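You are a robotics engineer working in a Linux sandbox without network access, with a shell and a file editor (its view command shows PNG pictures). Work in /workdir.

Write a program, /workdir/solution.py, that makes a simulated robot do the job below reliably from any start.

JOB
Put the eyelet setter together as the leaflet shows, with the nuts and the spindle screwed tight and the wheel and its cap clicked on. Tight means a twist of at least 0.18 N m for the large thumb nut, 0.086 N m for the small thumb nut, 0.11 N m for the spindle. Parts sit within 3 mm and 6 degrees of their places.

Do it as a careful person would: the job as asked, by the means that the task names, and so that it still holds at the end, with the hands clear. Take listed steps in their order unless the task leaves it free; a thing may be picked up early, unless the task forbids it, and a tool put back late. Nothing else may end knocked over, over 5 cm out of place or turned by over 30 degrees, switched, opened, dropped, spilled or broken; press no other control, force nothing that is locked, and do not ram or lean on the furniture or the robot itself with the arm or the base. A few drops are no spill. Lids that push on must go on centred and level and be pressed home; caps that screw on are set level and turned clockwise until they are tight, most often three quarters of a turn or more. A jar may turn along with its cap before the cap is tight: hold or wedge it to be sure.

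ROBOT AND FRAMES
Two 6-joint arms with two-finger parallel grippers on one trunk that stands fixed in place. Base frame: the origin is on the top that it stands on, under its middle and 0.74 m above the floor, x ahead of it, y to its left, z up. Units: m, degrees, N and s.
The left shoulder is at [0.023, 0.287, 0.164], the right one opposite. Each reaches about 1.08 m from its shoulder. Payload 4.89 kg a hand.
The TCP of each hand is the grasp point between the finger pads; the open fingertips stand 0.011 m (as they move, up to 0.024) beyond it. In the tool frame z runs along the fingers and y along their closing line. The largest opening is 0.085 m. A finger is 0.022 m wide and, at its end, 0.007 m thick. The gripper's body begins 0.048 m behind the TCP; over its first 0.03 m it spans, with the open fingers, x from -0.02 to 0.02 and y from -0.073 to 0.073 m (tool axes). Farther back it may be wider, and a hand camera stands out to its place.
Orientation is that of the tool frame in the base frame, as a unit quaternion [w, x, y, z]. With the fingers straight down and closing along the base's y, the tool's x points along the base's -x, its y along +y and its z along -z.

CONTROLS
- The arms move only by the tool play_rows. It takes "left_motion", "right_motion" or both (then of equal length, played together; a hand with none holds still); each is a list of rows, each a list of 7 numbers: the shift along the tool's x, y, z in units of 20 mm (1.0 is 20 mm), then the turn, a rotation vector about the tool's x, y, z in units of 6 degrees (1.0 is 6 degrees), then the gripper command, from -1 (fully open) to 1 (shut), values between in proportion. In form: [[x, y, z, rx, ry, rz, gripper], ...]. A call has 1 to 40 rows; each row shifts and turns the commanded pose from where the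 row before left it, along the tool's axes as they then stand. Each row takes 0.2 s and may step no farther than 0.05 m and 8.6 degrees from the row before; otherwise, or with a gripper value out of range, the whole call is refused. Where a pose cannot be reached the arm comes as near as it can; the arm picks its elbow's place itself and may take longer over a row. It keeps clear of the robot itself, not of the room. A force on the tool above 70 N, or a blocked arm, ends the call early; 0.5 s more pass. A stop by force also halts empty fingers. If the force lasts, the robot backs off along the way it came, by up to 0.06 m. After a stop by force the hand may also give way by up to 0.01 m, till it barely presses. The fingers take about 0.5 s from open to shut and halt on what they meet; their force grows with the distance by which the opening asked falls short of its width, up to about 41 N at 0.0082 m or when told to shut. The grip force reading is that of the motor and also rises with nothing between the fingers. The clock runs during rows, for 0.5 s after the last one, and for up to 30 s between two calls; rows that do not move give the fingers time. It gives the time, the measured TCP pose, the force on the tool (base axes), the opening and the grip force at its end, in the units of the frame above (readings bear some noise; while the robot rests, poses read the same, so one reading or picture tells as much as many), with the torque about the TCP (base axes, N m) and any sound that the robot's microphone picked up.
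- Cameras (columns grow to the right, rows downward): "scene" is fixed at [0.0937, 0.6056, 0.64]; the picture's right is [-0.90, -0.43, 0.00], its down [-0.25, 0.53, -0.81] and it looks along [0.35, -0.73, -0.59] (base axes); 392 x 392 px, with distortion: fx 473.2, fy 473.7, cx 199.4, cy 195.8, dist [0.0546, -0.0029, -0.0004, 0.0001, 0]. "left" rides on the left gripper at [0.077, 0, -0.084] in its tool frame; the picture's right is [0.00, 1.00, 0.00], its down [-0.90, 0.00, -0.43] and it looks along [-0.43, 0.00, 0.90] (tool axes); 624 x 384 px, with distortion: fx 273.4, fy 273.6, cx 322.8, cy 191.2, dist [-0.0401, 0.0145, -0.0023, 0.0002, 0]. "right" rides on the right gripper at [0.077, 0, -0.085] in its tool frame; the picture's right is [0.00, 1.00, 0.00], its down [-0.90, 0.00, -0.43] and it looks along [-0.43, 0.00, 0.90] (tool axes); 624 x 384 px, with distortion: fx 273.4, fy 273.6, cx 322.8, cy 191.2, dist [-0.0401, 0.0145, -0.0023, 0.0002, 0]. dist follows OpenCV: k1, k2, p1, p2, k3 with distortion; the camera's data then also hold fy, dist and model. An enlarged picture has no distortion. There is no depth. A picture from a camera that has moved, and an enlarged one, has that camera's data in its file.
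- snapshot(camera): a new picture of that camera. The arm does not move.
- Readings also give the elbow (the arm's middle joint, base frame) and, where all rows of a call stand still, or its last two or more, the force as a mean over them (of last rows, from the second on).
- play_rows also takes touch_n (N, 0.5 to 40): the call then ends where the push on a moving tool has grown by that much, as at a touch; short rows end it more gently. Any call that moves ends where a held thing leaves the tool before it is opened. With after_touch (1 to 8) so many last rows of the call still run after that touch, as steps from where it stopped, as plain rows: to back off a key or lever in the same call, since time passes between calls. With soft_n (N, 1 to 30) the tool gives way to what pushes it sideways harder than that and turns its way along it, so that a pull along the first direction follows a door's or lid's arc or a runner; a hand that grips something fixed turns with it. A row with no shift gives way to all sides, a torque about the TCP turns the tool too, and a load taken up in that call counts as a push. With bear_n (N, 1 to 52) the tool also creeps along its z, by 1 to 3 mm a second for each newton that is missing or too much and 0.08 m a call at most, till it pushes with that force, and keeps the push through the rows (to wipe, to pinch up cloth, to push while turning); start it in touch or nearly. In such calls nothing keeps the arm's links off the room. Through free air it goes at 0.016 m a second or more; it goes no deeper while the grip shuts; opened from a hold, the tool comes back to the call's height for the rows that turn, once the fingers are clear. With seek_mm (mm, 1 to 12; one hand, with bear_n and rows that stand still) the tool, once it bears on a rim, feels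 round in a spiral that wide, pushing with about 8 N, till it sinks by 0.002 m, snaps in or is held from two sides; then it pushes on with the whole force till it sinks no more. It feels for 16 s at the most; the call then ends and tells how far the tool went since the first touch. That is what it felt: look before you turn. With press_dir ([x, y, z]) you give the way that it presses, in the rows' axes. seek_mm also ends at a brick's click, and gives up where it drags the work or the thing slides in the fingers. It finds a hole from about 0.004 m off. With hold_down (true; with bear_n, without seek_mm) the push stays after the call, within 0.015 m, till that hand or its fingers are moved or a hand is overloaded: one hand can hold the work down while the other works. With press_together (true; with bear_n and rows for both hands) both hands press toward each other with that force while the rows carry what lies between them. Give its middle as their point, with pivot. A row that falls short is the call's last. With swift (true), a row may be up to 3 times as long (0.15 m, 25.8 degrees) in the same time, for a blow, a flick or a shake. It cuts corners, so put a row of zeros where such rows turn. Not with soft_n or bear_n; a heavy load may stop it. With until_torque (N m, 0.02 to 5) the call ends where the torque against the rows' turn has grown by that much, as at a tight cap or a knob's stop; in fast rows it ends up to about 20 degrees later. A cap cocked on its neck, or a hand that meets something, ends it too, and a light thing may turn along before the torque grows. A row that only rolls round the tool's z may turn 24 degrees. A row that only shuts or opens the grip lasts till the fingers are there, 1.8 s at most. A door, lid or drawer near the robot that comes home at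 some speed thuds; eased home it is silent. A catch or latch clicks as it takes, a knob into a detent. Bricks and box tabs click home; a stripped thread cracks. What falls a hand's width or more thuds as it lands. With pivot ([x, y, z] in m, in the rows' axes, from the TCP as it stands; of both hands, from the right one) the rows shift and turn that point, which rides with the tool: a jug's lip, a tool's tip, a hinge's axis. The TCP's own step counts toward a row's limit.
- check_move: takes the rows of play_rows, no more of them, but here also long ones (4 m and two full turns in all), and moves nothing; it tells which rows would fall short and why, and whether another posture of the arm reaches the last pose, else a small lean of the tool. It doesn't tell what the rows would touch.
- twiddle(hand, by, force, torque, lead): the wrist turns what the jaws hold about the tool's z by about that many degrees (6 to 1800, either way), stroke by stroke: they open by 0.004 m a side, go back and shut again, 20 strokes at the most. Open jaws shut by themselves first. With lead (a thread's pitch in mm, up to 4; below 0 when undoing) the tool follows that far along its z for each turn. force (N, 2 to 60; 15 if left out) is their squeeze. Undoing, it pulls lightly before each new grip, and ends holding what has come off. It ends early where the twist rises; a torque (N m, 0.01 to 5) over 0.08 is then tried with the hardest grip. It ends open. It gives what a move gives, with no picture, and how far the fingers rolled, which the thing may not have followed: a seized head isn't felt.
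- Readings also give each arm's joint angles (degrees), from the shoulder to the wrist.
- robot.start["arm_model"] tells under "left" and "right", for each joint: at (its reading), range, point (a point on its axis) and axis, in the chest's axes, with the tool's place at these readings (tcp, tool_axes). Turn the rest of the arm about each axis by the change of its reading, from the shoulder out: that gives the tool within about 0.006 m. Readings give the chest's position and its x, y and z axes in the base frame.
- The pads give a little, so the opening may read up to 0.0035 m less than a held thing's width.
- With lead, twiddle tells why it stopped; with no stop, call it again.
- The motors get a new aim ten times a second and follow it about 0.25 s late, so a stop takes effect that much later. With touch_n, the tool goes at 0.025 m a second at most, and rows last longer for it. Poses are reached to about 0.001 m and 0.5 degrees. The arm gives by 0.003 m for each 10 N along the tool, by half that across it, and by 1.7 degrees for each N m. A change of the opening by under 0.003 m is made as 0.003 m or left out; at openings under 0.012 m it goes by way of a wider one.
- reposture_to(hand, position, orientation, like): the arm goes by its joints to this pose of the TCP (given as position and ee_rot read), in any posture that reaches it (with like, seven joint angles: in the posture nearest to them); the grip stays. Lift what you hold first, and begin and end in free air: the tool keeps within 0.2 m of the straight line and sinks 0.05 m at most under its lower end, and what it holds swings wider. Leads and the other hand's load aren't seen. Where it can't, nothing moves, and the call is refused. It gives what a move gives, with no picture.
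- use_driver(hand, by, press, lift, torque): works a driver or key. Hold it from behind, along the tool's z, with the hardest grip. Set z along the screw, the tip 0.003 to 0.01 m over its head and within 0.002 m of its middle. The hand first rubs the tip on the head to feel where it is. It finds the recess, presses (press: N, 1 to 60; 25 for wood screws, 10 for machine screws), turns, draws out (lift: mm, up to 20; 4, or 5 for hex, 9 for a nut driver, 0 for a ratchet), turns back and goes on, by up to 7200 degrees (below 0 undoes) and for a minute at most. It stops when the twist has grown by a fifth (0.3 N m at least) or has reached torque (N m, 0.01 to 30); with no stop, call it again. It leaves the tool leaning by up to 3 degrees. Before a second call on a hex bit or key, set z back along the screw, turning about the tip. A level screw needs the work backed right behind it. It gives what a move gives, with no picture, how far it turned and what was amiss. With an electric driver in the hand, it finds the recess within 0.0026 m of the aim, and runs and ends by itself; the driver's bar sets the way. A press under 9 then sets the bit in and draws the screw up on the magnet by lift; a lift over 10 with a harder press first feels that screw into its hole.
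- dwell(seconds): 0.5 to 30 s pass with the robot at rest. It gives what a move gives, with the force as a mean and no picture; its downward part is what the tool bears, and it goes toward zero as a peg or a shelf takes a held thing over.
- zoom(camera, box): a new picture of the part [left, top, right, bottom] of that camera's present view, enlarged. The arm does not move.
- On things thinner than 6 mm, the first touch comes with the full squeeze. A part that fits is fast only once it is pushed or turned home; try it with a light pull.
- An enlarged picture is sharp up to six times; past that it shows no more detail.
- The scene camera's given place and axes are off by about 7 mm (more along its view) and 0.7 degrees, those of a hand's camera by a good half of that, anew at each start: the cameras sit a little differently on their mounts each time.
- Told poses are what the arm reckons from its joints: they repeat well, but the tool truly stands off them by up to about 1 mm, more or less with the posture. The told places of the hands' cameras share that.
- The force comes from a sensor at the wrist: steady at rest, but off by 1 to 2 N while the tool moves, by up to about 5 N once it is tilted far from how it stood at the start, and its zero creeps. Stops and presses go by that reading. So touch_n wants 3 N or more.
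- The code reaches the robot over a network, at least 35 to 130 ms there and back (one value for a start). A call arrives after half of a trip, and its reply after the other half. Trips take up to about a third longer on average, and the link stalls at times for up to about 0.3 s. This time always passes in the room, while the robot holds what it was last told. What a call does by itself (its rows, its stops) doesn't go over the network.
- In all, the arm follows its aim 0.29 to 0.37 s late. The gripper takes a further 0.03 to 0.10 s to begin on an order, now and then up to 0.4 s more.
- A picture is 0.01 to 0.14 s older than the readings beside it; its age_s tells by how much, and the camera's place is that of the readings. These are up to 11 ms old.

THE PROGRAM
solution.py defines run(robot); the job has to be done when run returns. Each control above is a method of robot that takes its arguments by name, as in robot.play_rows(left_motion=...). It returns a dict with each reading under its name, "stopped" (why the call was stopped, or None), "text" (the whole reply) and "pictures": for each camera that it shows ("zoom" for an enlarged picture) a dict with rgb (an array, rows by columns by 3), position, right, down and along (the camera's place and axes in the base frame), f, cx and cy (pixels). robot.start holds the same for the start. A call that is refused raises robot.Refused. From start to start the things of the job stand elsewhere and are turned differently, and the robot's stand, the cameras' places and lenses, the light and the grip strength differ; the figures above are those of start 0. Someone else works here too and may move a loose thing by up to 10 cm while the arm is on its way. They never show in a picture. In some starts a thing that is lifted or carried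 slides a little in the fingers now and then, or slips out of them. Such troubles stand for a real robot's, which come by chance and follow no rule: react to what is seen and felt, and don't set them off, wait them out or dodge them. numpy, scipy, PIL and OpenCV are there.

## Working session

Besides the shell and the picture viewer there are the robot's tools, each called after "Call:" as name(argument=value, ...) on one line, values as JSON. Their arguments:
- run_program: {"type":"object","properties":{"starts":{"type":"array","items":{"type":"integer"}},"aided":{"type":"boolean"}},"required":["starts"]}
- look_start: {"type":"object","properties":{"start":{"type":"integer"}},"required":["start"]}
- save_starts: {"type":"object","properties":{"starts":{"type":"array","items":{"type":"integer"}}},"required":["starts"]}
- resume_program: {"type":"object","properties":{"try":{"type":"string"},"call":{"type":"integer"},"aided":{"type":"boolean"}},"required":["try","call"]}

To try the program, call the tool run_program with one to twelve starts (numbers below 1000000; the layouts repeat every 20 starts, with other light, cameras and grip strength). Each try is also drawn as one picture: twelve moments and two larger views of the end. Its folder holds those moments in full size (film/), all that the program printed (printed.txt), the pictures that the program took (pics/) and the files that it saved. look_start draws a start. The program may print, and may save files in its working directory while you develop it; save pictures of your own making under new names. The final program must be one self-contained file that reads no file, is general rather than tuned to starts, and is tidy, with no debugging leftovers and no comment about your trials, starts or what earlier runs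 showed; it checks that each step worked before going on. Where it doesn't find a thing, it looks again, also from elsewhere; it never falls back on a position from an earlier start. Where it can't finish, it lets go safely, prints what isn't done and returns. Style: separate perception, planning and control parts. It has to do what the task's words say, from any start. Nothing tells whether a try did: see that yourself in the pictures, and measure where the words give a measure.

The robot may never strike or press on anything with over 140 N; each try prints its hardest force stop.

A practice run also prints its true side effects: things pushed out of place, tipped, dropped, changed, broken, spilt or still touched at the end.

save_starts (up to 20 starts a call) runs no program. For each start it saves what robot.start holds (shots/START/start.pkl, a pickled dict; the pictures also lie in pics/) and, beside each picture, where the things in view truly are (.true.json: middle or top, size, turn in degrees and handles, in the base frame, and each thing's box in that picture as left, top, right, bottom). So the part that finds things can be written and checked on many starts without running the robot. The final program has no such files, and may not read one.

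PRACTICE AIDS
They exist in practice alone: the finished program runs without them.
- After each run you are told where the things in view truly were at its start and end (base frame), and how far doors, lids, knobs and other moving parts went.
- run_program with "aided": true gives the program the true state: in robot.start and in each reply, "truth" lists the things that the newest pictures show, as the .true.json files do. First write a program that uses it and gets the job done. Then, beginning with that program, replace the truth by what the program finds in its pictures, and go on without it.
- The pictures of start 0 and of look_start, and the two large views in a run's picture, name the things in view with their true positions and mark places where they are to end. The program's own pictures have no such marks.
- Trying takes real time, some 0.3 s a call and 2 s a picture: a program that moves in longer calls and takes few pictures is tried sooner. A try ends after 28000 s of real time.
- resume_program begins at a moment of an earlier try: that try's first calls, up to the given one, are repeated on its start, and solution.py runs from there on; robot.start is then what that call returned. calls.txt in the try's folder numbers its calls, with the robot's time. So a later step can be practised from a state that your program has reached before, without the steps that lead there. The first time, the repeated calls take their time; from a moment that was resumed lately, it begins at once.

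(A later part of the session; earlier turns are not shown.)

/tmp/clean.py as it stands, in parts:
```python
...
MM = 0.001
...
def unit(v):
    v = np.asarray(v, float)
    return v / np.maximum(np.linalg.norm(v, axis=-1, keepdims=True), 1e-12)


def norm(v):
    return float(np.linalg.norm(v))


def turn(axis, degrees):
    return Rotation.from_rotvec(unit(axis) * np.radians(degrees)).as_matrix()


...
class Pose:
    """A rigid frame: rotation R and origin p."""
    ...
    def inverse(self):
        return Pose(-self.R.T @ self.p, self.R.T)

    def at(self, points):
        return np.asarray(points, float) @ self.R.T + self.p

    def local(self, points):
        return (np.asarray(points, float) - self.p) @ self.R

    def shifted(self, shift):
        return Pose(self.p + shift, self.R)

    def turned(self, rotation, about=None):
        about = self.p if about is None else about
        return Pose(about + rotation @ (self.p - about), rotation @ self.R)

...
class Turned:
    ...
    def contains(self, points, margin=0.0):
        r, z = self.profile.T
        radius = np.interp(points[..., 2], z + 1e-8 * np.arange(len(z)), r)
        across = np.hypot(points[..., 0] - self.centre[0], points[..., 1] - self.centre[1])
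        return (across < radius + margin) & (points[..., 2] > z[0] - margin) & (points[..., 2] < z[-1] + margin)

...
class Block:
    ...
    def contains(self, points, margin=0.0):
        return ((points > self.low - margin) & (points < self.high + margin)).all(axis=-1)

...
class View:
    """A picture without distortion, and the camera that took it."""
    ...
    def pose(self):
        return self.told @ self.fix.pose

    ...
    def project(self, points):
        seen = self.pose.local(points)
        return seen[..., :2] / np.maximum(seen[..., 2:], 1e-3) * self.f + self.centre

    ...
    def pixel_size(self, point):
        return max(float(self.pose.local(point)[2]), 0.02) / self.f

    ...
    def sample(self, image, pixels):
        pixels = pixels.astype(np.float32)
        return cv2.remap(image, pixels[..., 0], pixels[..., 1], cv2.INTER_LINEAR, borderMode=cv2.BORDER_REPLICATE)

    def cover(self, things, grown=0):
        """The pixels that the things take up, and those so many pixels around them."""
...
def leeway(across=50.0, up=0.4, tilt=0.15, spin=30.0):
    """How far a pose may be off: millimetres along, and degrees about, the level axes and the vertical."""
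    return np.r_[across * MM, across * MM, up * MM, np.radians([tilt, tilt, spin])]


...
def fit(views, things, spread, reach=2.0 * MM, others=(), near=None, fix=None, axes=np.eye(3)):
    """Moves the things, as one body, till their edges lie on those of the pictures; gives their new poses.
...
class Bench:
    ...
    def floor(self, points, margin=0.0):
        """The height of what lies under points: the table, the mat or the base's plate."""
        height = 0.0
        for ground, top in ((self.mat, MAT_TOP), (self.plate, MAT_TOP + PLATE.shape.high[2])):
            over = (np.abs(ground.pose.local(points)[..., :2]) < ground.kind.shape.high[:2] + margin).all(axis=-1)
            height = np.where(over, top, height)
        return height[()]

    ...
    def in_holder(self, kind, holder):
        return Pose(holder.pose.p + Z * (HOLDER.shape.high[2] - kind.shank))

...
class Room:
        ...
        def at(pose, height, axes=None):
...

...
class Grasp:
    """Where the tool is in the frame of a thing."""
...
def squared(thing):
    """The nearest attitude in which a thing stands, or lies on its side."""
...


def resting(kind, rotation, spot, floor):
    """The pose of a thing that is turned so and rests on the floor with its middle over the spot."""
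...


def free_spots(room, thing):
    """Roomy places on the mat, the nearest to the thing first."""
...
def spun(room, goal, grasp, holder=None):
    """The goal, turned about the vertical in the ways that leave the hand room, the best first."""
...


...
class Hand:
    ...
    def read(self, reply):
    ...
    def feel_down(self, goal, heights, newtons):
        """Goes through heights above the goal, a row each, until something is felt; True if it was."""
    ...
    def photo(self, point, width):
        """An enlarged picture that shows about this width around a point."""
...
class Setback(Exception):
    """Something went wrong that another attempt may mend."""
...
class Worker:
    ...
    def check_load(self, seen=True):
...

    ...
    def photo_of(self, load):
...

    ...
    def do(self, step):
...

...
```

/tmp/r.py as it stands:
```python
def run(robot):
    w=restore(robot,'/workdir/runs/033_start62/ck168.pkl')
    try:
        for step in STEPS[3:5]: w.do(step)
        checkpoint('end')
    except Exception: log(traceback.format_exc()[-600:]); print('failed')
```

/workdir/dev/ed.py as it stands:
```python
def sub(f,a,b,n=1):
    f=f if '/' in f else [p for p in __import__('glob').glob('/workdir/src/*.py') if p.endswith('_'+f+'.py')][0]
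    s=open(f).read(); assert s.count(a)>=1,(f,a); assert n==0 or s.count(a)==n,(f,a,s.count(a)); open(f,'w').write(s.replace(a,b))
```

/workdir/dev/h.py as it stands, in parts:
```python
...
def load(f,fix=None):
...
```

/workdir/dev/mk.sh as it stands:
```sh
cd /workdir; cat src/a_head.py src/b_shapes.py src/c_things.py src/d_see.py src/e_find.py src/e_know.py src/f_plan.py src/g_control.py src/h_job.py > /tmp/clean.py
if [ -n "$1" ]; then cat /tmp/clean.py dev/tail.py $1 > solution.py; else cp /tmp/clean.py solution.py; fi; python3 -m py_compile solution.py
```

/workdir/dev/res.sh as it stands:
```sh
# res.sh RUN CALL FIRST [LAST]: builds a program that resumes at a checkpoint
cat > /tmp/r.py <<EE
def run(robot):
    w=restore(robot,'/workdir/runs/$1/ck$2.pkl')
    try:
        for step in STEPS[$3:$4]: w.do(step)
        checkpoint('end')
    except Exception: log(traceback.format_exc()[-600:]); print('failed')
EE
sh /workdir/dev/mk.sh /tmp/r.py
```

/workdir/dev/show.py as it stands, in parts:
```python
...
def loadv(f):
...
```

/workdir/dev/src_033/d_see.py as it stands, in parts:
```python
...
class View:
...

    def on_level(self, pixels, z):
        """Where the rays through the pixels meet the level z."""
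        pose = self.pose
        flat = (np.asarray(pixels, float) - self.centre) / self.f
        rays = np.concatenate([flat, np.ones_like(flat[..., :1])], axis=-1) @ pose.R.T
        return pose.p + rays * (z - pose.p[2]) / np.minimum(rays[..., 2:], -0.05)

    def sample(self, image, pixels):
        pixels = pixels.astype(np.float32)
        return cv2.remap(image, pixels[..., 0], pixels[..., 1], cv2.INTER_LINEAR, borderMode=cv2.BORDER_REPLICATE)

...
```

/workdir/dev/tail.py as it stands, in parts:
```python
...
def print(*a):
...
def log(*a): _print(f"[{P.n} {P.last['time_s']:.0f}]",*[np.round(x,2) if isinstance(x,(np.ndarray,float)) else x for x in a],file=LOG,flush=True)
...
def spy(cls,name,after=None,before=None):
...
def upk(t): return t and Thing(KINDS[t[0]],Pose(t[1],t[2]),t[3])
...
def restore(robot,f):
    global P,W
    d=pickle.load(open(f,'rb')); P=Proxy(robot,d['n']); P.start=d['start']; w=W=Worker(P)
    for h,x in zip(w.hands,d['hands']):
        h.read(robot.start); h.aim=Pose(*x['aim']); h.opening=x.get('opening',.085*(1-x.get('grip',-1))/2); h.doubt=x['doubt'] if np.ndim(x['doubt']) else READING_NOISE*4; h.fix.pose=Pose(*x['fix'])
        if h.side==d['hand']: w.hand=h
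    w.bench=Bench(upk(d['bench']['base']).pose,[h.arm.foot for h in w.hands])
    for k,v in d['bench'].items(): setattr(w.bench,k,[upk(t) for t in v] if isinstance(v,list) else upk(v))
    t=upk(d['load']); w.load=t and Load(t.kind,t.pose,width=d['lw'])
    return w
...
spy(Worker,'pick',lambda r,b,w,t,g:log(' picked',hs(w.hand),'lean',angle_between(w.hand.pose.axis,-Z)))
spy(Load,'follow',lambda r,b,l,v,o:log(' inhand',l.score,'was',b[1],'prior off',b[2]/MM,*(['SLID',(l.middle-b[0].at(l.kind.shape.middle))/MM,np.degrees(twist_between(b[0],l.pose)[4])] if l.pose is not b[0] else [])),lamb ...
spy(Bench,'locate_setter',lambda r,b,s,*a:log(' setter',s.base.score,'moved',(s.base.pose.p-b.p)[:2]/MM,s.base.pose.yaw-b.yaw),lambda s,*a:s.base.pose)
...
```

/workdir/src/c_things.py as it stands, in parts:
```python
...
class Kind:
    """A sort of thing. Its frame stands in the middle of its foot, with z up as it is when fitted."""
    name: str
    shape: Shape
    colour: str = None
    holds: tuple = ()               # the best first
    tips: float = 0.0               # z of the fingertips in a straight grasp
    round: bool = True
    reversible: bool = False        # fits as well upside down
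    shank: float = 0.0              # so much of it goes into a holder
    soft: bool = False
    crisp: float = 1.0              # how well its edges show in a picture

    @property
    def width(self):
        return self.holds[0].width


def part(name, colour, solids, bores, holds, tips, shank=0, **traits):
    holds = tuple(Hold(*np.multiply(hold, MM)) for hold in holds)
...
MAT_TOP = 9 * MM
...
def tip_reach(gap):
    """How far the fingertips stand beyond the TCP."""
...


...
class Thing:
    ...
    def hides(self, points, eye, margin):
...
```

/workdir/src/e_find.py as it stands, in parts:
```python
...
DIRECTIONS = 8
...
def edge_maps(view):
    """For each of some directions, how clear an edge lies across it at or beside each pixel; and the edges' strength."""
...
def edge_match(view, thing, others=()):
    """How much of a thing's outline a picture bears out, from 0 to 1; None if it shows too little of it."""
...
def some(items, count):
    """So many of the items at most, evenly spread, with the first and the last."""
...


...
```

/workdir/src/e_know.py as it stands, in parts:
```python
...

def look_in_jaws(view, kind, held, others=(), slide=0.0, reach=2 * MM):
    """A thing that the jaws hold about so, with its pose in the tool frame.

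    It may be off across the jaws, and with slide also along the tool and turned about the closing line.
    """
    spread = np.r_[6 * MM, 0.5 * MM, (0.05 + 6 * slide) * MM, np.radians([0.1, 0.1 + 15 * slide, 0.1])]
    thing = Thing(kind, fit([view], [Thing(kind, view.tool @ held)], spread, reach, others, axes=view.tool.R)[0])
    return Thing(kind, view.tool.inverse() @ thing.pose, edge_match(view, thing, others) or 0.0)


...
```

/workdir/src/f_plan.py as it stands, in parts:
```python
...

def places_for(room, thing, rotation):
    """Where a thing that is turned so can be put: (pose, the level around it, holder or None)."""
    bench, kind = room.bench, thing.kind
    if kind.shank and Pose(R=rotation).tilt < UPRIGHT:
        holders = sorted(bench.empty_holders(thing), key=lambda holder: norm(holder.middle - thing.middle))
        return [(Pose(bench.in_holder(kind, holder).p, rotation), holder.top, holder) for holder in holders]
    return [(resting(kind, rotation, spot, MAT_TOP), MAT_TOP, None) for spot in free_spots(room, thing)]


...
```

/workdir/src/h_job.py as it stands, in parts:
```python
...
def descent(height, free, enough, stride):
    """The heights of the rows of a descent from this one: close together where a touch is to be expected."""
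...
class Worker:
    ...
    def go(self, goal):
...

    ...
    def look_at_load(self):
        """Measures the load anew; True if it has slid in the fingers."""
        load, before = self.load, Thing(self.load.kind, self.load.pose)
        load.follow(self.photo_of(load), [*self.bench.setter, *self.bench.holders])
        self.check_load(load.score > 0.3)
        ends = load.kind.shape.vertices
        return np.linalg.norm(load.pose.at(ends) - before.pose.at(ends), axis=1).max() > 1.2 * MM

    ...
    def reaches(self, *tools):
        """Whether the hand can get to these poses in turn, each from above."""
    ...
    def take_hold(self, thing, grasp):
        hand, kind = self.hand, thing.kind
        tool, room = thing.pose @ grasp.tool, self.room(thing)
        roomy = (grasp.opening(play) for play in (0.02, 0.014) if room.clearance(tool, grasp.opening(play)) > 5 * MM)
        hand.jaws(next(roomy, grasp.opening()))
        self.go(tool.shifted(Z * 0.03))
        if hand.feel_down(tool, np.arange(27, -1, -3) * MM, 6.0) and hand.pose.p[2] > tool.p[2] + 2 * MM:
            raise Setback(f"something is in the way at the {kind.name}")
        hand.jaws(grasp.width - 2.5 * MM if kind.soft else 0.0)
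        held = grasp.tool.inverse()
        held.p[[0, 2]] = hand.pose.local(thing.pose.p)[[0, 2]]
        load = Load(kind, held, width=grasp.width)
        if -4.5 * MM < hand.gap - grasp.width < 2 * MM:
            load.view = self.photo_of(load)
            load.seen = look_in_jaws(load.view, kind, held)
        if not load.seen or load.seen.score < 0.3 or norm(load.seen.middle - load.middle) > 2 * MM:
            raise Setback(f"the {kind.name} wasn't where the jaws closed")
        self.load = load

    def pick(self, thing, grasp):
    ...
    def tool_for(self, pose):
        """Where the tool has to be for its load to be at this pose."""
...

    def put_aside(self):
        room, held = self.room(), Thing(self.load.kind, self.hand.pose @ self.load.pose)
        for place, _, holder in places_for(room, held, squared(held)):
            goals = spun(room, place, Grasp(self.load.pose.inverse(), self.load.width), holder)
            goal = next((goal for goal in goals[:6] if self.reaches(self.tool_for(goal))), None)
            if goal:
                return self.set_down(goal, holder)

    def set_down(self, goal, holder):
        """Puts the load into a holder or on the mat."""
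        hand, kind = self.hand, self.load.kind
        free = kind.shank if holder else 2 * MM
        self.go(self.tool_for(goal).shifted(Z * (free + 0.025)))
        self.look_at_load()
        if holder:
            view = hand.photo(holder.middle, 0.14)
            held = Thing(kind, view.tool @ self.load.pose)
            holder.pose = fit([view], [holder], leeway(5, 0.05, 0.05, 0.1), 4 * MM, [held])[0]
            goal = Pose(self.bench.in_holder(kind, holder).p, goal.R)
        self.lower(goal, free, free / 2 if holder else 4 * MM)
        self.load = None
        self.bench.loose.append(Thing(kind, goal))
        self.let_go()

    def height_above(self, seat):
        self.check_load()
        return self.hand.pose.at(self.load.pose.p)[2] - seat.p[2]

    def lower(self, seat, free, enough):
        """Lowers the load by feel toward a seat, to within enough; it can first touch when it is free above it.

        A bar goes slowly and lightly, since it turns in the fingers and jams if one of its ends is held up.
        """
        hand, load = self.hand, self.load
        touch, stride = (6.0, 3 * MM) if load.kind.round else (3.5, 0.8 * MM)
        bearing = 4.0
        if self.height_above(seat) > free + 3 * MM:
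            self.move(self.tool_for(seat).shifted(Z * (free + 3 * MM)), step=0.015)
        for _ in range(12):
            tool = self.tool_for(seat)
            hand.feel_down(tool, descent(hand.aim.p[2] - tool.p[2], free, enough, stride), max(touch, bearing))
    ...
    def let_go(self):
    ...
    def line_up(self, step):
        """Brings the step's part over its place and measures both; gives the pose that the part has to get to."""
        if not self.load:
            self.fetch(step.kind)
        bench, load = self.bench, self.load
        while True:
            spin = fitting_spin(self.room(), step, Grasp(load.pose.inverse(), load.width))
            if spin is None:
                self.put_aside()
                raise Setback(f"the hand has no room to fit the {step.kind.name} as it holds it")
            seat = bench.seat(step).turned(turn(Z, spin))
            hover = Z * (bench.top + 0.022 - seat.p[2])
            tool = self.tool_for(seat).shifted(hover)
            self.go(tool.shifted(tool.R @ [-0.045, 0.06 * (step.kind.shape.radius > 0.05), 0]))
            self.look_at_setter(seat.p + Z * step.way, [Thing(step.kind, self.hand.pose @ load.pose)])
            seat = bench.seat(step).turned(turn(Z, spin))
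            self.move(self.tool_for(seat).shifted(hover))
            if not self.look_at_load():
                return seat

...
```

View /workdir/pics/m1.png

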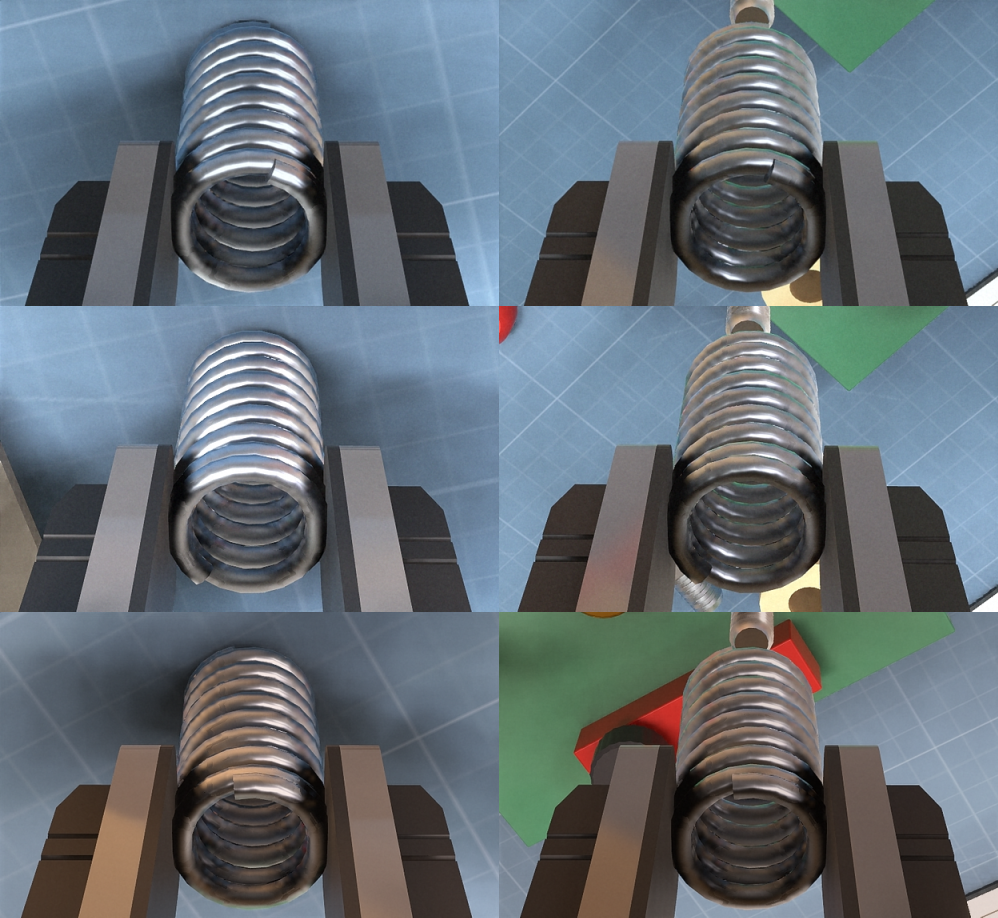

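```bash
cd /workdir && export OMP_NUM_THREADS=1 && cat > /tmp/t.py <<'E'
exec(open('/workdir/dev/show.py').read())
def grain(view,blur):
    dx,dy=(cv2.Sobel(view.smooth,cv2.CV_32F,*o,scale=1/8) for o in((1,0),(0,1)))
    f=np.dstack([(dx*dx-dy*dy).sum(2),2*(dx*dy).sum(2)])
    f=f/(np.linalg.norm(f,axis=2,keepdims=True)+40)
    return f
def feats(view,size):
    """band-passed oriented edge energy"""
    maps,strength=edge_maps(view)
    a=np.arange(DIRECTIONS)*2*np.pi/DIRECTIONS
    f=np.dstack([np.tensordot(np.cos(a),maps,1),np.tensordot(np.sin(a),maps,1)]).astype(np.float32)
    return f
def imprint(view,thing,f):
    m=view.cover([thing],1)&~view.cover([view.fingers] if 0 else [])&(np.linalg.norm(f,axis=2)>.5)
    px=np.argwhere(m)[:,::-1]; px=np.array(some(px,900)).astype(float)
    eye=thing.pose.local(view.pose.p); sh=thing.kind.shape
    rays=unit(np.c_[(px-view.centre)/view.f,np.ones(len(px))])@view.pose.R.T@thing.pose.R
    d=norm(sh.middle-eye)+np.arange(-sh.radius,sh.radius,.4*MM)
    P=eye+rays[:,None]*d[:,None]; ins=sh.contains(P,.4*MM)
    P=P[np.arange(len(P)),ins.argmax(1)]; ok=ins.any(1)
    ok&=~view.fingers.hides(thing.pose.at(P),view.pose.p,.7*MM)
    return P[ok],view.sample(f,px[ok][None])[0]
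def slide(v0,v1,load):
    f0,f1=feats(v0,0),feats(v1,0)
    P,F=imprint(v0,Thing(load.kind,v0.tool@load.pose),f0); P=load.pose.at(P)
    pivot=Z*tip_reach(load.kind.width)*.8; size=v1.pixel_size(v1.tool.at(load.middle))
    def scores(G,img):
        out=[]
        for a in np.unique(G[:,2]):
            g=G[G[:,2]==a]; Q=(P-pivot)@turn(Y,a).T+pivot
            px=v1.project(v1.tool.at(Q+np.c_[g[:,0],0*g[:,0],g[:,1]][:,None]*MM))
            s=v1.sample(img,px); out.append(np.c_[g,(s*F).sum((1,2))/np.sqrt((F*F).sum()*((s*s).sum((1,2))+1e-6)),(s*F).sum((1,2))/(F*F).sum()])
        return np.vstack(out)
    def grid(*axes): return np.array(list(product(*axes)),float)
    def refine(c):
        for st in(1,.4):
            S=scores(grid(c[0]+st*np.arange(-3,4)*.25,c[1]+st*np.arange(-3,4)*.33,c[2]+st*np.arange(-2,3)*1.),f1); c=S[S[:,4].argmax()]
        return c
    S=scores(grid(np.arange(-5,5.1,.5),np.arange(-4,12.1,.66),np.arange(-14,15,2)),cv2.GaussianBlur(f1,(0,0),.3*MM/size))
    zero=scores(np.zeros((1,3)),f1)[0]
    return zero,refine(np.zeros(3)),refine(S[S[:,4].argmax()]),len(P)
for run in sys.argv[1:]:
    L=open(f'runs/{run}/log.txt').read().splitlines()
    fs=sorted(int(f[-8:-4]) for f in glob.glob(f'runs/{run}/v*.pkl')); n0=None
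    for l in L:
        if not l.startswith('['): continue
        n=int(l[1:].split()[0])
        if ' picked ' in l: n0=max(k for k in fs if k<=n); load0=None
        if ' inhand ' in l and n0:
            v0,_,_=loadv(f'runs/{run}/v{n0:04d}.pkl'); v1,b,ld=loadv(f'runs/{run}/v{n:04d}.pkl')
            if not ld: continue
            load0=load0 or ld
            t=time.time(); z,a,b,k=slide(v0,v1,load0)
            print(run[-2:],n,ld.kind.name[-8:].rjust(8),k,f'zero {z[4]:.2f} near',np.round(a[:3],1),f'{a[4]:.2f}','far',np.round(b[:3],1),f'{b[4]:.2f}',f'{time.time()-t:.1f}s','SLID'*('SLID' in l))
E
(python3 /tmp/t.py 033_start55 037_start62 > /tmp/a.txt & python3 /tmp/t.py 033_start63 > /tmp/b.txt; wait); cat /tmp/a.txt /tmp/b.txt
```

```text
55 59 th fence 819 zero 0.70 near [0. 0. 0.] 0.70 far [0.  0.1 0. ] 0.70 0.9s 
55 85 ower die 847 zero 0.60 near [0. 0. 0.] 0.60 far [ 0.2 -0.2  0. ] 0.60 0.8s 
55 107 humb nut 807 zero 0.72 near [ 0.2 -0.5 -0.4] 0.74 far [ 0.4 -0.7 -0.4] 0.74 0.8s 
55 177 n spring 888 zero 0.64 near [0. 0. 0.] 0.64 far [ 0.1 -0.2  0. ] 0.64 0.9s 
55 206 n spring 878 zero 0.65 near [0. 0. 0.] 0.65 far [ 0. -0.  0.] 0.65 0.9s SLID
55 210 n spring 878 zero 0.62 near [ 0.2 -0.3 -0.6] 0.63 far [ 0.4 -0.6 -0.6] 0.63 0.9s 
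55 238 am plate 823 zero 0.76 near [0. 0. 0.] 0.76 far [ 0. -0.  0.] 0.75 0.9s 
55 263   buffer 800 zero 0.74 near [0. 0. 0.] 0.74 far [0.  0.1 0. ] 0.73 0.8s 
55 294   buffer 779 zero 0.71 near [0. 0. 0.] 0.71 far [-1.  -0.1 -5.4] 0.68 0.8s 
55 312   buffer 812 zero 0.85 near [0. 0. 0.] 0.85 far [ 0.   0.1 -0.4] 0.83 0.8s 
55 329   buffer 739 zero 0.68 near [0.2 0.  0.2] 0.73 far [0.1 0.  0. ] 0.73 0.8s 
55 334   buffer 739 zero 0.64 near [0.1 0.1 0. ] 0.71 far [0.1 0.  0. ] 0.71 0.7s 
55 356 op punch 862 zero 0.92 near [0. 0. 0.] 0.92 far [ 0.2 -0.2  0. ] 0.91 0.8s 
55 376 op punch 804 zero 0.45 near [0. 0. 0.] 0.45 far [ 0.  -0.   0.4] 0.45 0.8s 
55 398     yoke 790 zero 0.67 near [0. 0. 0.] 0.67 far [ 0. -0.  0.] 0.67 0.8s 
55 456     yoke 790 zero 0.11 near [-0.6  1.4 -2.8] 0.26 far [0.3 8.9 5.4] 0.71 0.8s SLID
55 481     yoke 787 zero 0.29 near [ 0.6  1.4 -1.2] 0.50 far [0.2 3.8 0.4] 0.75 0.9s SLID
55 505     yoke 785 zero 0.87 near [0. 0. 0.] 0.87 far [ 0. -0.  0.] 0.87 0.9s 
55 529     yoke 795 zero 0.87 near [0. 0. 0.] 0.87 far [ 0. -0.  0.] 0.86 0.9s 
62 212 n spring 878 zero 0.80 near [0. 0. 0.] 0.80 far [-0.1  0.1  0. ] 0.80 0.9s 
62 280 n spring 869 zero 0.62 near [-0.1  0.3  2. ] 0.63 far [0.  0.3 2.4] 0.63 0.9s 
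62 301 n spring 888 zero 0.71 near [0.1 0.  0. ] 0.71 far [0. 0. 0.] 0.71 0.9s SLID
62 306 n spring 888 zero 0.71 near [ 0.4 -0.5 -0.4] 0.72 far [ 0.2 -0.1  0. ] 0.72 0.9s 
62 309 n spring 888 zero 0.51 near [ 0.4 -0.5  2. ] 0.56 far [  1.3  11.1 -12.6] 0.51 0.8s SLID
62 312 n spring 888 zero 0.45 near [-0.3  0.6  2. ] 0.53 far [  3.4  10.5 -16. ] 0.52 0.8s 
62 341 n spring 894 zero 0.68 near [0. 0. 0.] 0.68 far [ 0.   0.1 -0.4] 0.68 0.9s 
63 59 th fence 852 zero 0.63 near [0. 0. 0.] 0.63 far [-0.1  0.1  0. ] 0.62 0.9s 
63 82 ower die 860 zero 0.69 near [0. 0. 0.] 0.69 far [ 0.2 -0.2  0. ] 0.68 0.9s 
63 104 humb nut 782 zero 0.82 near [0. 0. 0.] 0.82 far [ 0.1 -0.2  0. ] 0.80 0.7s 
63 175 n spring 893 zero 0.68 near [0. 0. 0.] 0.68 far [-0.1  0.2  0.4] 0.68 0.9s 
63 201 n spring 892 zero 0.65 near [0. 0. 0.] 0.65 far [0.  0.1 0. ] 0.65 1.0s 
63 224 am plate 854 zero 0.60 near [0. 0. 0.] 0.60 far [ 0. -0.  0.] 0.60 1.0s 
63 247   buffer 798 zero 0.77 near [0. 0. 0.] 0.77 far [ 0.  -0.  -0.4] 0.76 0.9s 
63 269   buffer 741 zero 0.70 near [0. 0. 0.] 0.70 far [-0.1  0.1 -0.4] 0.69 0.8s 
63 291 op punch 825 zero 0.59 near [ 0.   0.  -1.4] 0.59 far [ 0.  -0.  -1.4] 0.59 0.8s 
63 356 op punch 825 zero 0.25 near [ 0.6  1.4 -2.4] 0.52 far [-0.   2.5 -2.2] 0.60 0.9s SLID
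63 360 op punch 825 zero 0.21 near [ 0.8  1.4 -2.4] 0.48 far [ 0.   2.4 -2. ] 0.55 0.9s 
63 382     yoke 869 zero 0.56 near [0. 0. 0.] 0.56 far [ 0. -0.  0.] 0.56 0.9s 
63 424 humb nut 877 zero 0.80 near [0. 0. 0.] 0.80 far [ 0. -0.  0.] 0.78 0.9s 
63 488 humb nut 869 zero 0.81 near [0. 0. 0.] 0.81 far [ 0.1 -0.2  0. ] 0.79 0.9s 
63 507 humb nut 879 zero 0.83 near [0. 0. 0.] 0.83 far [ 0.1 -0.2  0. ] 0.82 0.9s 
63 566  spindle 892 zero 0.52 near [0. 0. 0.] 0.52 far [ 0.1 -0.2  0. ] 0.51 0.9s 
63 584  spindle 889 zero 0.53 near [0. 0. 0.] 0.53 far [ 0.1 -0.2  0. ] 0.52 0.9s 
63 604  spindle 892 zero 0.72 near [0. 0. 0.] 0.72 far [ 0. -0.  0.] 0.70 1.0s 
63 657 nd wheel 882 zero 0.74 near [0. 0. 0.] 0.74 far [ 0. -0.  0.] 0.73 1.0s 
63 707  hub cap 845 zero 0.57 near [0. 0. 0.] 0.57 far [ 0.  -0.  -0.4] 0.56 0.9s 
```

```bash
cd /workdir && export OMP_NUM_THREADS=1 && python3 - <<'E'
exec(open('/workdir/dev/ed.py').read())
s=open('src/e_know.py').read()
i=s.index('def look_in_jaws')
s=s[:i]+'''def look_in_jaws(view, kind, held):
    """A thing that the jaws hold about so, with its pose in the tool frame."""
    spread = np.r_[np.array([6, 0.5, 0.05]) * MM, np.radians([0.1] * 3)]
    thing = Thing(kind, fit([view], [Thing(kind, view.tool @ held)], spread, axes=view.tool.R)[0])
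    return Thing(kind, view.tool.inverse() @ thing.pose, edge_match(view, thing) or 0.0)


def grain(view):
    """At each pixel a vector that points at twice the angle of the edge there, and is as long as that is clear."""
    doubled = np.arange(DIRECTIONS) * 2 * np.pi / DIRECTIONS
    return np.einsum("kvu,kc->vuc", edge_maps(view)[0], np.c_[np.cos(doubled), np.sin(doubled)]).astype(np.float32)


class Load(Thing):
    """A part in the hand, with its pose in the tool frame. It is known by the edges that it showed when it was taken.

    A slide between the pads is given as millimetres along the tool's x and z, and degrees about its y.
    """

    def __init__(self, kind, pose, width, view):
        super().__init__(kind, pose)
        self.width, self.taken, self.slide = width, pose, np.zeros(3)
        edges, held = grain(view), Thing(kind, view.tool @ pose)
        pixels = np.array(some(np.argwhere(view.cover([held], 1) & (np.linalg.norm(edges, axis=2) > 0.5)), 900))
        points, hit = view.on_surface(pixels[:, ::-1], held)
        hit &= ~view.fingers.hides(points, view.pose.p, 0.7 * MM)
        self.marks, self.grain = view.tool.local(points[hit]), edges[tuple(pixels[hit].T)]

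    def moved(self, slide):
        return Pose().turned(turn(Y, slide[2]), Z * 0.8 * tip_reach(self.width)).shifted([slide[0] * MM, 0, slide[1] * MM])

    def likeliest(self, view, edges, slide, steps, counts):
        """Of the slides on a grid around this one, the one that the picture bears out best, and how well."""
        across, along, angles = (at + step * np.arange(-n, n + 1) for at, step, n in zip(slide, steps, counts))
        shifts = np.array(list(product(across, along)))
        slides, scores = [], []
        for angle in angles:
            marks = self.moved([0, 0, angle]).at(self.marks) + (shifts * MM @ [X, Z])[:, None]
            seen = view.sample(edges, view.project(view.tool.at(marks)))
            scores += list((seen * self.grain).sum(axis=(1, 2)) / (self.grain ** 2).sum())
            slides += [np.r_[shift, angle] for shift in shifts]
        best = np.argmax(scores - np.abs(slides - self.slide) @ [0.008, 0.003, 0.003])
        return slides[best], float(scores[best])

    def follow(self, view):
        """Brings the pose up to date with a new picture."""
        edges = grain(view)
        blurred = cv2.GaussianBlur(edges, (0, 0), 0.3 * MM / view.pixel_size(view.tool.at(self.middle)))
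        rough = self.likeliest(view, blurred, self.slide + [0, 4, 0], (0.5, 0.67, 2), (10, 12, 8))[0]
        self.score = self.likeliest(view, edges, self.slide, (0, 0, 0), (0, 0, 0))[1]
        for slide in (self.slide, rough):
            for scale in (1, 1, 0.4):
                slide, score = self.likeliest(view, edges, slide, scale * np.array([0.25, 0.33, 1]), (3, 3, 2))
            if score > self.score + 0.04:
                self.slide, self.score, self.pose = slide, score, self.moved(slide) @ self.taken
'''
open('src/e_know.py','w').write(s)
sub('see','''    def sample(self, image, pixels):''','''    def on_surface(self, pixels, thing):
        """Where the rays through the pixels first meet a thing, and which of them do."""
        pose, shape = self.pose, thing.kind.shape
        depths = norm(thing.middle - pose.p) + np.arange(-shape.radius, shape.radius, 0.4 * MM)
        points = pose.p + unit(self.rays(pixels))[:, None] * depths[:, None]
        inside = shape.contains(thing.pose.local(points), 0.4 * MM)
        return points[np.arange(len(points)), inside.argmax(axis=1)], inside.any(axis=1)

    def sample(self, image, pixels):''')
sub('see','''    def on_level(self, pixels, z):
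        """Where the rays through the pixels meet the level z."""
        pose = self.pose
        flat = (np.asarray(pixels, float) - self.centre) / self.f
        rays = np.concatenate([flat, np.ones_like(flat[..., :1])], axis=-1) @ pose.R.T
        return pose.p + rays * (z - pose.p[2]) / np.minimum(rays[..., 2:], -0.05)
''','''    def rays(self, pixels):
        flat = (np.asarray(pixels, float) - self.centre) / self.f
        return np.concatenate([flat, np.ones_like(flat[..., :1])], axis=-1) @ self.pose.R.T

    def on_level(self, pixels, z):
        """Where the rays through the pixels meet the level z."""
        eye, rays = self.pose.p, self.rays(pixels)
        return eye + rays * (z - eye[2]) / np.minimum(rays[..., 2:], -0.05)
''')
sub('job','''        load.follow(self.photo_of(load), [*self.bench.setter, *self.bench.holders])
        self.check_load(load.score > 0.3)''','''        load.follow(self.photo_of(load))
        self.check_load(load.score > 0.28)''')
sub('job','''        held = grasp.tool.inverse()
        held.p[[0, 2]] = hand.pose.local(thing.pose.p)[[0, 2]]
        load = Load(kind, held, width=grasp.width)
        if -4.5 * MM < hand.gap - grasp.width < 2 * MM:
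            load.view = self.photo_of(load)
            load.seen = look_in_jaws(load.view, kind, held)
        if not load.seen or load.seen.score < 0.3 or norm(load.seen.middle - load.middle) > 2 * MM:
            raise Setback(f"the {kind.name} wasn't where the jaws closed")
        self.load = load
''','''        held = Thing(kind, grasp.tool.inverse())
        held.pose.p[[0, 2]] = hand.pose.local(thing.pose.p)[[0, 2]]
        view = self.photo_of(held)
        seen = look_in_jaws(view, kind, held.pose)
        if not -4.5 * MM < hand.gap - grasp.width < 2 * MM or seen.score < 0.3 or norm(seen.middle - held.middle) > 2 * MM:
            raise Setback(f"the {kind.name} wasn't where the jaws closed")
        self.load = Load(kind, held.pose, grasp.width, view)
''')
s=open('dev/tail.py').read()
import re
i=s.index("spy(Load,'follow'"); j=s.index('\n',i)
s=s[:i]+"spy(Load,'follow',lambda r,b,l,v:log(' inhand',l.score,*(['SLID',l.slide] if l.pose is not b else [])),lambda l,v:l.pose)\nspy(None,'look_in_jaws',lambda r,b,v,k,h:log(' jaws',r.score,'off',(r.middle-h.at(k.shape.middle))/MM))"+s[j:]
s=s.replace("t=upk(d['load']); w.load=t and Load(t.kind,t.pose,width=d['lw'])","t=upk(d['load']); w.load=t and Load(t.kind,t.pose,d['lw'],w.photo_of(t))")
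open('dev/tail.py','w').write(s)
E
cat > /tmp/t.py <<'E'
exec(open('/workdir/dev/show.py').read())
for run in sys.argv[1:]:
    L=open(f'runs/{run}/log.txt').read().splitlines()
    fs=sorted(int(f[-8:-4]) for f in glob.glob(f'runs/{run}/v*.pkl')); n0=None; out=[]
    for l in L:
        if not l.startswith('['): continue
        n=int(l[1:].split()[0])
        if ' picked ' in l: n0=max(k for k in fs if k<=n); load0=None
        if ' inhand ' in l and n0:
            v0,_,_=loadv(f'runs/{run}/v{n0:04d}.pkl'); v1,b,ld=loadv(f'runs/{run}/v{n:04d}.pkl')
            if not ld: continue
            load0=load0 or Load(ld.kind,ld.pose,ld.kind.width,v0)
            t=time.time(); load0.follow(v1); dt=time.time()-t
            # the same marks against a picture without the part
            v2=loadv(f'runs/{run}/v{max(k for k in fs if k<n0):04d}.pkl')[0]; v2=View({**v1.picture,'rgb':v2.rgb[::-1]},v1.fix,v1.tool,v1.gap)
            import copy; l2=copy.copy(load0); l2.follow(v2)
            out.append(f'{n} {ld.kind.name[-6:]} {load0.score:.2f}/{l2.score:.2f}'+(f' {np.round(load0.slide,1)}' if load0.slide.any() else ''))
    print(run,f'{dt:.1f}s',' | '.join(out))
E
(python3 /tmp/t.py 033_start55 037_start62 033_start52 > /tmp/a.txt & python3 /tmp/t.py 033_start63 033_start57 033_start50 > /tmp/b.txt; wait); cat /tmp/a.txt /tmp/b.txt
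```

```text
033_start55 0.9s 59  fence 0.70/0.03 | 85 er die 0.60/0.16 | 107 mb nut 0.72/0.13 | 177 spring 0.64/0.03 | 206 spring 0.65/0.06 | 210 spring 0.62/0.07 | 238  plate 0.76/0.20 | 263 buffer 0.74/0.10 | 294 buffer 0.71/0.02 | 312 buffer 0.85/0.05 | 329 buffer 0.73/0.06 [0.2 0.  0.2] | 334 buffer 0.71/0.06 [0.2 0.  0.2] | 356  punch 0.92/0.13 | 376  punch 0.45/0.19 | 398 yoke 0.67/0.23 | 456 yoke 0.71/0.23 [0.2 9.  5.4] | 481 yoke 0.75/0.27 [0.4 3.4 0.6] | 505 yoke 0.87/0.14 | 529 yoke 0.87/0.15
037_start62 0.7s 212 spring 0.80/0.01 | 280 spring 0.62/-0.02 | 301 spring 0.71/0.12 | 306 spring 0.71/0.13 | 309 spring 0.56/0.13 [ 0.4 -0.5  2. ] | 312 spring 0.53/0.13 [ 0.4 -0.5  2. ] | 341 spring 0.68/0.06
033_start52 0.7s 59  fence 0.64/0.02 | 82 er die 0.68/0.22 | 105 mb nut 0.88/0.09 | 172 spring 0.69/0.04 | 196 spring 0.65/0.09 | 200 spring 0.67/0.10 | 227  plate 0.62/0.14 | 246  plate 0.75/0.18 | 269 buffer 0.74/0.10 | 292 buffer 0.75/0.12 | 314  punch 0.94/0.15 | 334  punch 0.51/0.16 | 356 yoke 0.70/0.17 | 384 mb nut 0.86/0.06 | 424 mb nut 0.74/0.03 | 481 pindle 0.47/0.01 | 501 pindle 0.70/0.07 | 547  wheel 0.68/0.12 | 594 ub cap 0.87/0.10 | 613 ub cap 0.88/0.14
033_start63 0.8s 59  fence 0.63/0.06 | 82 er die 0.69/0.14 | 104 mb nut 0.82/0.23 | 175 spring 0.68/0.10 | 201 spring 0.65/0.06 | 224  plate 0.60/0.20 | 247 buffer 0.77/0.10 | 269 buffer 0.70/0.13 | 291  punch 0.59/0.17 | 356  punch 0.59/0.14 [ 0.   2.4 -2.4] | 360  punch 0.54/0.14 [ 0.   2.4 -2.4] | 382 yoke 0.56/0.14 | 424 mb nut 0.80/0.11 | 488 mb nut 0.81/0.04 | 507 mb nut 0.83/0.17 | 566 pindle 0.52/0.00 | 584 pindle 0.53/0.03 | 604 pindle 0.72/0.09 | 657  wheel 0.74/0.09 | 707 ub cap 0.57/0.02
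033_start57 0.9s 59  fence 0.73/0.10 | 103 er die 0.58/0.13 | 125 mb nut 0.71/0.10 | 193 spring 0.73/0.06 | 219 spring 0.65/0.11 | 243  plate 0.51/0.13 | 267 buffer 0.56/0.09 | 293 buffer 0.75/0.09 | 316  punch 0.54/0.18 | 338 yoke 0.89/0.28 | 366 mb nut 0.82/0.21 | 434 mb nut 0.71/0.06 | 453 mb nut 0.77/0.12 | 505 pindle 0.57/0.02 | 525 pindle 0.68/0.08 | 574  wheel 0.74/0.14 | 604 ub cap 0.61/0.02
033_start50 0.8s 78  fence 0.56/0.22 | 84  fence 0.57/0.22 | 89  fence 0.57/0.22 | 94  fence 0.56/0.22 | 99  fence 0.58/0.22 | 104  fence 0.56/0.22 | 109  fence 0.57/0.22 | 114  fence 0.56/0.22
```

```bash
cd /workdir && export OMP_NUM_THREADS=1 && python3 - <<'E'
exec(open('/workdir/dev/ed.py').read())
sub('know','''        super().__init__(kind, pose)
        self.width, self.taken''','''        super().__init__(kind, pose, score=1.0)
        self.width, self.taken''')
sub('know','''    def moved(self, slide):''','''    @property
    def known(self):
        """Whether the last picture showed how it sits."""
        return self.score > 0.33

    def moved(self, slide):''')
sub('job','self.check_load(load.score > 0.28)','self.check_load(load.known or not load.kind.soft)')
sub('plan','''    return [(resting(kind, rotation, spot, MAT_TOP), MAT_TOP, None) for spot in free_spots(room, thing)]
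''','''    return places_on_mat(room, thing, rotation)
''')
sub('plan','''def places_for(room, thing, rotation):''','''def places_on_mat(room, thing, rotation):
    return [(resting(thing.kind, rotation, spot, MAT_TOP), MAT_TOP, None) for spot in free_spots(room, thing)]


def places_for(room, thing, rotation):''')
s=open('src/h_job.py').read()
i=s.index('    def put_aside(self):'); j=s.index('    def height_above')
s=s[:i]+'''    def put_aside(self):
        """Puts the load where it can be taken again; failing that, on whatever is below it."""
        room, load = self.room(), self.load
        held = Thing(load.kind, self.hand.pose @ load.pose)
        places = places_for(room, held, squared(held)) if load.known else []
        for place, _, holder in places + places_on_mat(room, held, squared(held)):
            goals = spun(room, place, Grasp(load.pose.inverse(), load.width), holder)
            goal = next((goal for goal in goals[:6] if self.reaches(self.tool_for(goal))), None)
            if goal:
                return self.set_down(goal, holder)
        self.land(resting(load.kind, held.pose.R, held.middle, self.bench.floor(held.middle)))

    def set_down(self, goal, holder):
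        """Puts the load into a holder or on the mat."""
        kind = self.load.kind
        self.go(self.tool_for(goal).shifted(Z * (0.025 + kind.shank * bool(holder))))
        self.look_at_load()
        if holder:
            view = self.hand.photo(holder.middle, 0.14)
            held = Thing(kind, view.tool @ self.load.pose)
            holder.pose = fit([view], [holder], leeway(5, 0.05, 0.05, 0.1), 4 * MM, [held])[0]
            goal = Pose(self.bench.in_holder(kind, holder).p, goal.R)
            self.lower(goal, kind.shank, kind.shank / 2)
            self.leave(goal)
        else:
            self.land(goal)

    def land(self, goal):
        """Lowers the load toward a goal until it touches something, and leaves it there."""
        height = self.height_above(goal)
        self.hand.feel_down(self.tool_for(goal), descent(height, height, 0.0, 3 * MM), 5.0)
        self.check_load()
        self.leave(goal)

    def leave(self, pose):
        self.bench.loose.append(Thing(self.load.kind, pose))
        self.load = None
        self.let_go()

'''+s[j:]
open('src/h_job.py','w').write(s)
sub('job','''            if spin is None:
                self.put_aside()
                raise Setback(f"the hand has no room to fit the {step.kind.name} as it holds it")''','''            if spin is None or not load.known:
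                self.put_aside()
                raise Setback(f"the hand can't fit the {step.kind.name} as it holds it")''')
sub('job','''            if not self.look_at_load():
                return seat''','''            if not self.look_at_load() and load.known:
                return seat''')
E
sh dev/res.sh 033_start50 58 0 3
```

```text
(no output)
```

Call:
resume_program(try="033_start50", call=58)

```text
start 50: the program ran to its end; ended at 441 s after 275 calls; force stops 0; side effects: none; picture: runs/038_start50/film.png
truly, at the start (base frame, m): lower die middle [0.43, 0.145, 0.037], turned -90.0 degrees; cloth fence middle [0.132, -0.017, 0.009], turned 100.0 degrees; return spring middle [0.415, 0.293, 0.029], turned 159.0 degrees; buffer middle [0.328, -0.11, 0.015], turned -22.0 degrees; return spring middle [0.243, 0.035, 0.029], turned 60.0 degrees; buffer middle [0.285, -0.125, 0.015], turned -90.0 degrees; ram plate middle [0.26, 0.225, 0.016], turned -2.0 degrees; top punch middle [0.445, -0.047, 0.028], turned 30.0 degrees; yoke middle [0.257, -0.28, 0.016], turned 134.0 degrees; large thumb nut middle [0.062, 0.097, 0.007], turned 44.0 degrees; large thumb nut middle [0.244, -0.096, 0.016], turned 1.0 degrees; small thumb nut middle [0.375, 0.293, 0.016], turned -10.0 degrees; spindle middle [0.364, -0.283, 0.022], turned 131.0 degrees; hand wheel middle [0.252, 0.318, 0.02], turned 35.0 degrees; hub cap middle [0.455, -0.232, 0.015], turned 122.0 degrees; leaflet middle [0.584, 0.01, 0.142], turned -90.0 degrees
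truly, at the end (base frame, m): lower die middle [0.318, 0.01, 0.031], turned -120.0 degrees; cloth fence middle [0.366, 0.01, 0.038], turned -90.0 degrees; return spring middle [0.415, 0.293, 0.029], turned 159.0 degrees; buffer middle [0.328, -0.11, 0.015], turned -23.0 degrees; return spring middle [0.243, 0.035, 0.029], turned 60.0 degrees; buffer middle [0.285, -0.125, 0.015], turned -90.0 degrees; ram plate middle [0.26, 0.225, 0.016], turned -2.0 degrees; top punch middle [0.445, -0.047, 0.028], turned 30.0 degrees; yoke middle [0.257, -0.28, 0.016], turned 134.0 degrees; large thumb nut middle [0.062, 0.097, 0.007], turned 44.0 degrees; large thumb nut middle [0.244, -0.096, 0.016], turned 1.0 degrees; small thumb nut middle [0.366, -0.01, 0.052], turned -117.0 degrees; spindle middle [0.356, -0.29, 0.022], turned -140.0 degrees; hand wheel middle [0.252, 0.318, 0.02], turned 35.0 degrees; hub cap middle [0.455, -0.232, 0.015], turned 122.0 degrees; setter base middle [0.33, 0.01, 0.071], turned -90.0 degrees
```

```bash
cd /workdir && grep -v "stroke\|nudge" runs/038_start50/log.txt | cut -c1-160 | awk '{k=$3 $4; if(k==p && $3=="cannot") next; p=k; print}'
```

```text
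[58 66] CHECKPOINT 0 cloth fence
[62 70]  close cloth fence 0.77 [125.7 -18.    8.7] t89.5 y99 moved [ 0.03 -0.03 -0.02]
[68 79]   feel False r [-185.6  -24.    11.2] aim[-0.3 -0.2  0.5] roll142 F[-0.8  2.3 -0.2] T[-0.31 -0.12  0.14] gap85.1/0.0
[70 81]  jaws 0.79 off [-1.01  0.31 -0.  ]
[71 83]  picked r [-185.5  -24.3   31.2] aim[-0.3  0.1  0.4] roll142 F[-0.7  2.6 -0.8] T[-0.32 -0.09  0.11] gap72.0/40.6 lean 31.29
[71 83]  set_down [209.4  90.1   9. ] t0.0 y-21 mat
[74 88]  inhand 0.55
[75 93]   feel True r [-116.4   91.4   21.1] aim[-0.3 -0.1  0. ] roll8 F[ 1.1 -0.4 -1.8] T[-0.34  0.06 -0.23] gap72.0/40.7
[83 106]  close cloth fence 0.86 [209.6  91.8   9. ] t0.0 y-21 moved [0.19 1.68 0.  ]
[88 112]   feel False l [-120.4   81.8   28.1] aim[-0.1  0.5 -1.1] roll23 F[-0.1 -0.2  0.3] T[0.02 0.   0.  ] gap38.3/0.0
[90 113]  jaws 0.17 off [ 0.05 -0.19  0.  ]
[90 113] SETBACK the cloth fence wasn't where the jaws closed
[90 113] PRINT Another attempt, since the cloth fence wasn't where the jaws closed.
[96 118]  close cloth fence 0.0 [211.1  91.4   9. ] t0.0 y-20 moved [ 1.5  -0.37 -0.  ]
[108 127] search: missing [] holders 3 new [('fence', 0.88, 0)]
[108 127]  around ('[260.4 167.3   9. ] t1.0 y-8', 0.88)
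[112 131]  close cloth fence 0.83 [259.9 167.6   9. ] t1.0 y-8 moved [-0.49  0.32 -0.  ]
[117 137]   feel False l [-70.3 157.2  26.7] aim[0.1 0.4 0.3] roll21 F[0.6 0.4 0.3] T[-0.06  0.08  0.  ] gap38.0/0.0
[119 138]  jaws 0.89 off [-0.49  0.64 -0.02]
[120 140]  picked l [-70.4 157.2  47. ] aim[ 0.1  0.3 -0. ] roll21 F[ 0.2 -0.2 -0.7] T[ 0.01  0.02 -0.01] gap18.0/40.5 lean 1.09
[123 143]  setter 0.79 moved [-0.8   0.99] -0.14
[125 144]  inhand 0.63
[127 156]   feel True l [36.1 -0.5 49.1] aim[-0.1  0.5  0. ] roll-52 F[-0.1  0.   1. ] T[-0.02 -0.03 -0.01] gap18.0/40.6
[133 160]  setter 0.77 moved [0.11 0.07] -0.02
[133 160]  examine (array([-0.1, -0.2,  0. ]), 0.86)
[133 160] CHECKPOINT 1 lower die
[137 164]  close lower die 0.62 [429.3 145.6  20.8] t0.0 y0 moved [-0.49  0.29 -0.01]
[142 170]   feel False l [ 99.5 134.6  53.9] aim[0.1 0.4 0.3] roll5 F[ 0.3 -0.2  0. ] T[ 0.02  0.05 -0.01] gap41.6/0.1
[144 172]  jaws 0.69 off [-0.48  0.53 -0.  ]
[145 173]  picked l [ 99.4 134.7  90.1] aim[0.2 0.3 0.1] roll5 F[ 0.1 -0.7 -0.9] T[ 0.09  0.02 -0.01] gap21.6/41.1 lean 0.11
[148 176]  setter 0.7 moved [0.02 0.04] 0.03
[150 178]  inhand 0.54
[152 185]   feel False l [-11.8  -0.3  48.1] aim[-0.2  0.3 -1.8] roll-3 F[0.2 0.4 3.4] T[ 0.07  0.1  -0.01] gap21.6/40.4
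[158 191]  close lower die 0.21 [428.6 145.9  52.9] t180.0 y-0 moved [-1.23  0.5   0.  ]
[170 199] search: missing ['lower die'] holders 3 new []
[170 199]  around None
[202 220] search: missing [] holders 3 new [('nut', 0.69, 0), ('spring', 0.78, 0), ('spring', 0.95, 0), ('plate', 0.73, 0), ('buffer', 0.73, 0), ('buffer', 0.71
[206 234]  close lower die 0.33 [318.5  10.2  62.6] t177.1 y-177 moved [ 1.07 -0.67 -0.01]
[218 243] search: missing ['lower die'] holders 3 new []
[218 243]  around None
[250 262] search: missing [] holders 3 new [('nut', 0.67, 0), ('spring', 0.86, 0), ('spring', 0.88, 0), ('plate', 0.8, 0), ('buffer', 0.72, 0), ('buffer', 0.71,
[252 275] SETBACK the lower die lies out of reach
[252 275] PRINT Another attempt, since the lower die lies out of reach.
[258 283]  setter 0.67 moved [ 0.73 -0.77] 0.13
[258 283]  examine (array([ 0.5,  0. , -0. ]), 0.67)
[258 283] CHECKPOINT 2 small thumb nut
[264 292]  close small thumb nut 0.76 [374.6 293.4   9.1] t0.0 y0 moved [-0.25 -0.01  0.  ]
[269 298]   feel False l [ 45.1 283.4  26.9] aim[-0.4 -0.1  0.1] roll-1 F[ 0.2 -0.1  0.4] T[ 0.    0.02 -0.01] gap42.5/0.0
[271 300]  jaws 0.7 off [ 0.13  0.48 -0.  ]
[272 301]  picked l [ 44.6 283.5  47. ] aim[ 0.1 -0.2 -0. ] roll-1 F[ 0.4 -0.2 -1. ] T[ 0.01  0.05 -0.01] gap21.6/41.0 lean 0.11
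[275 306]  setter 0.79 moved [-0.73  0.85] -0.16
[277 307]  inhand 0.57
[279 313]   feel True l [ 36.2 -20.7  69. ] aim[-0.2  0.4  0. ] roll-52 F[ 0.9 -0.2 -0.9] T[-0.03 -0.01  0.  ] gap21.6/41.2
[327 437]   wound 0.25 by 16.0 l [ 36.  -20.1  62.5] aim[-0.   0.1  0.5] roll-68 F[ 1.2 -1.1  0.4] T[0.   0.11 0.25] gap21.6/41.1
[333 441]  setter 0.81 moved [-0.02  0.15] 0.08
[333 441]  examine (array([-0. ,  0.1,  0. ]), 0.6)
[333 441] CHECKPOINT end
```

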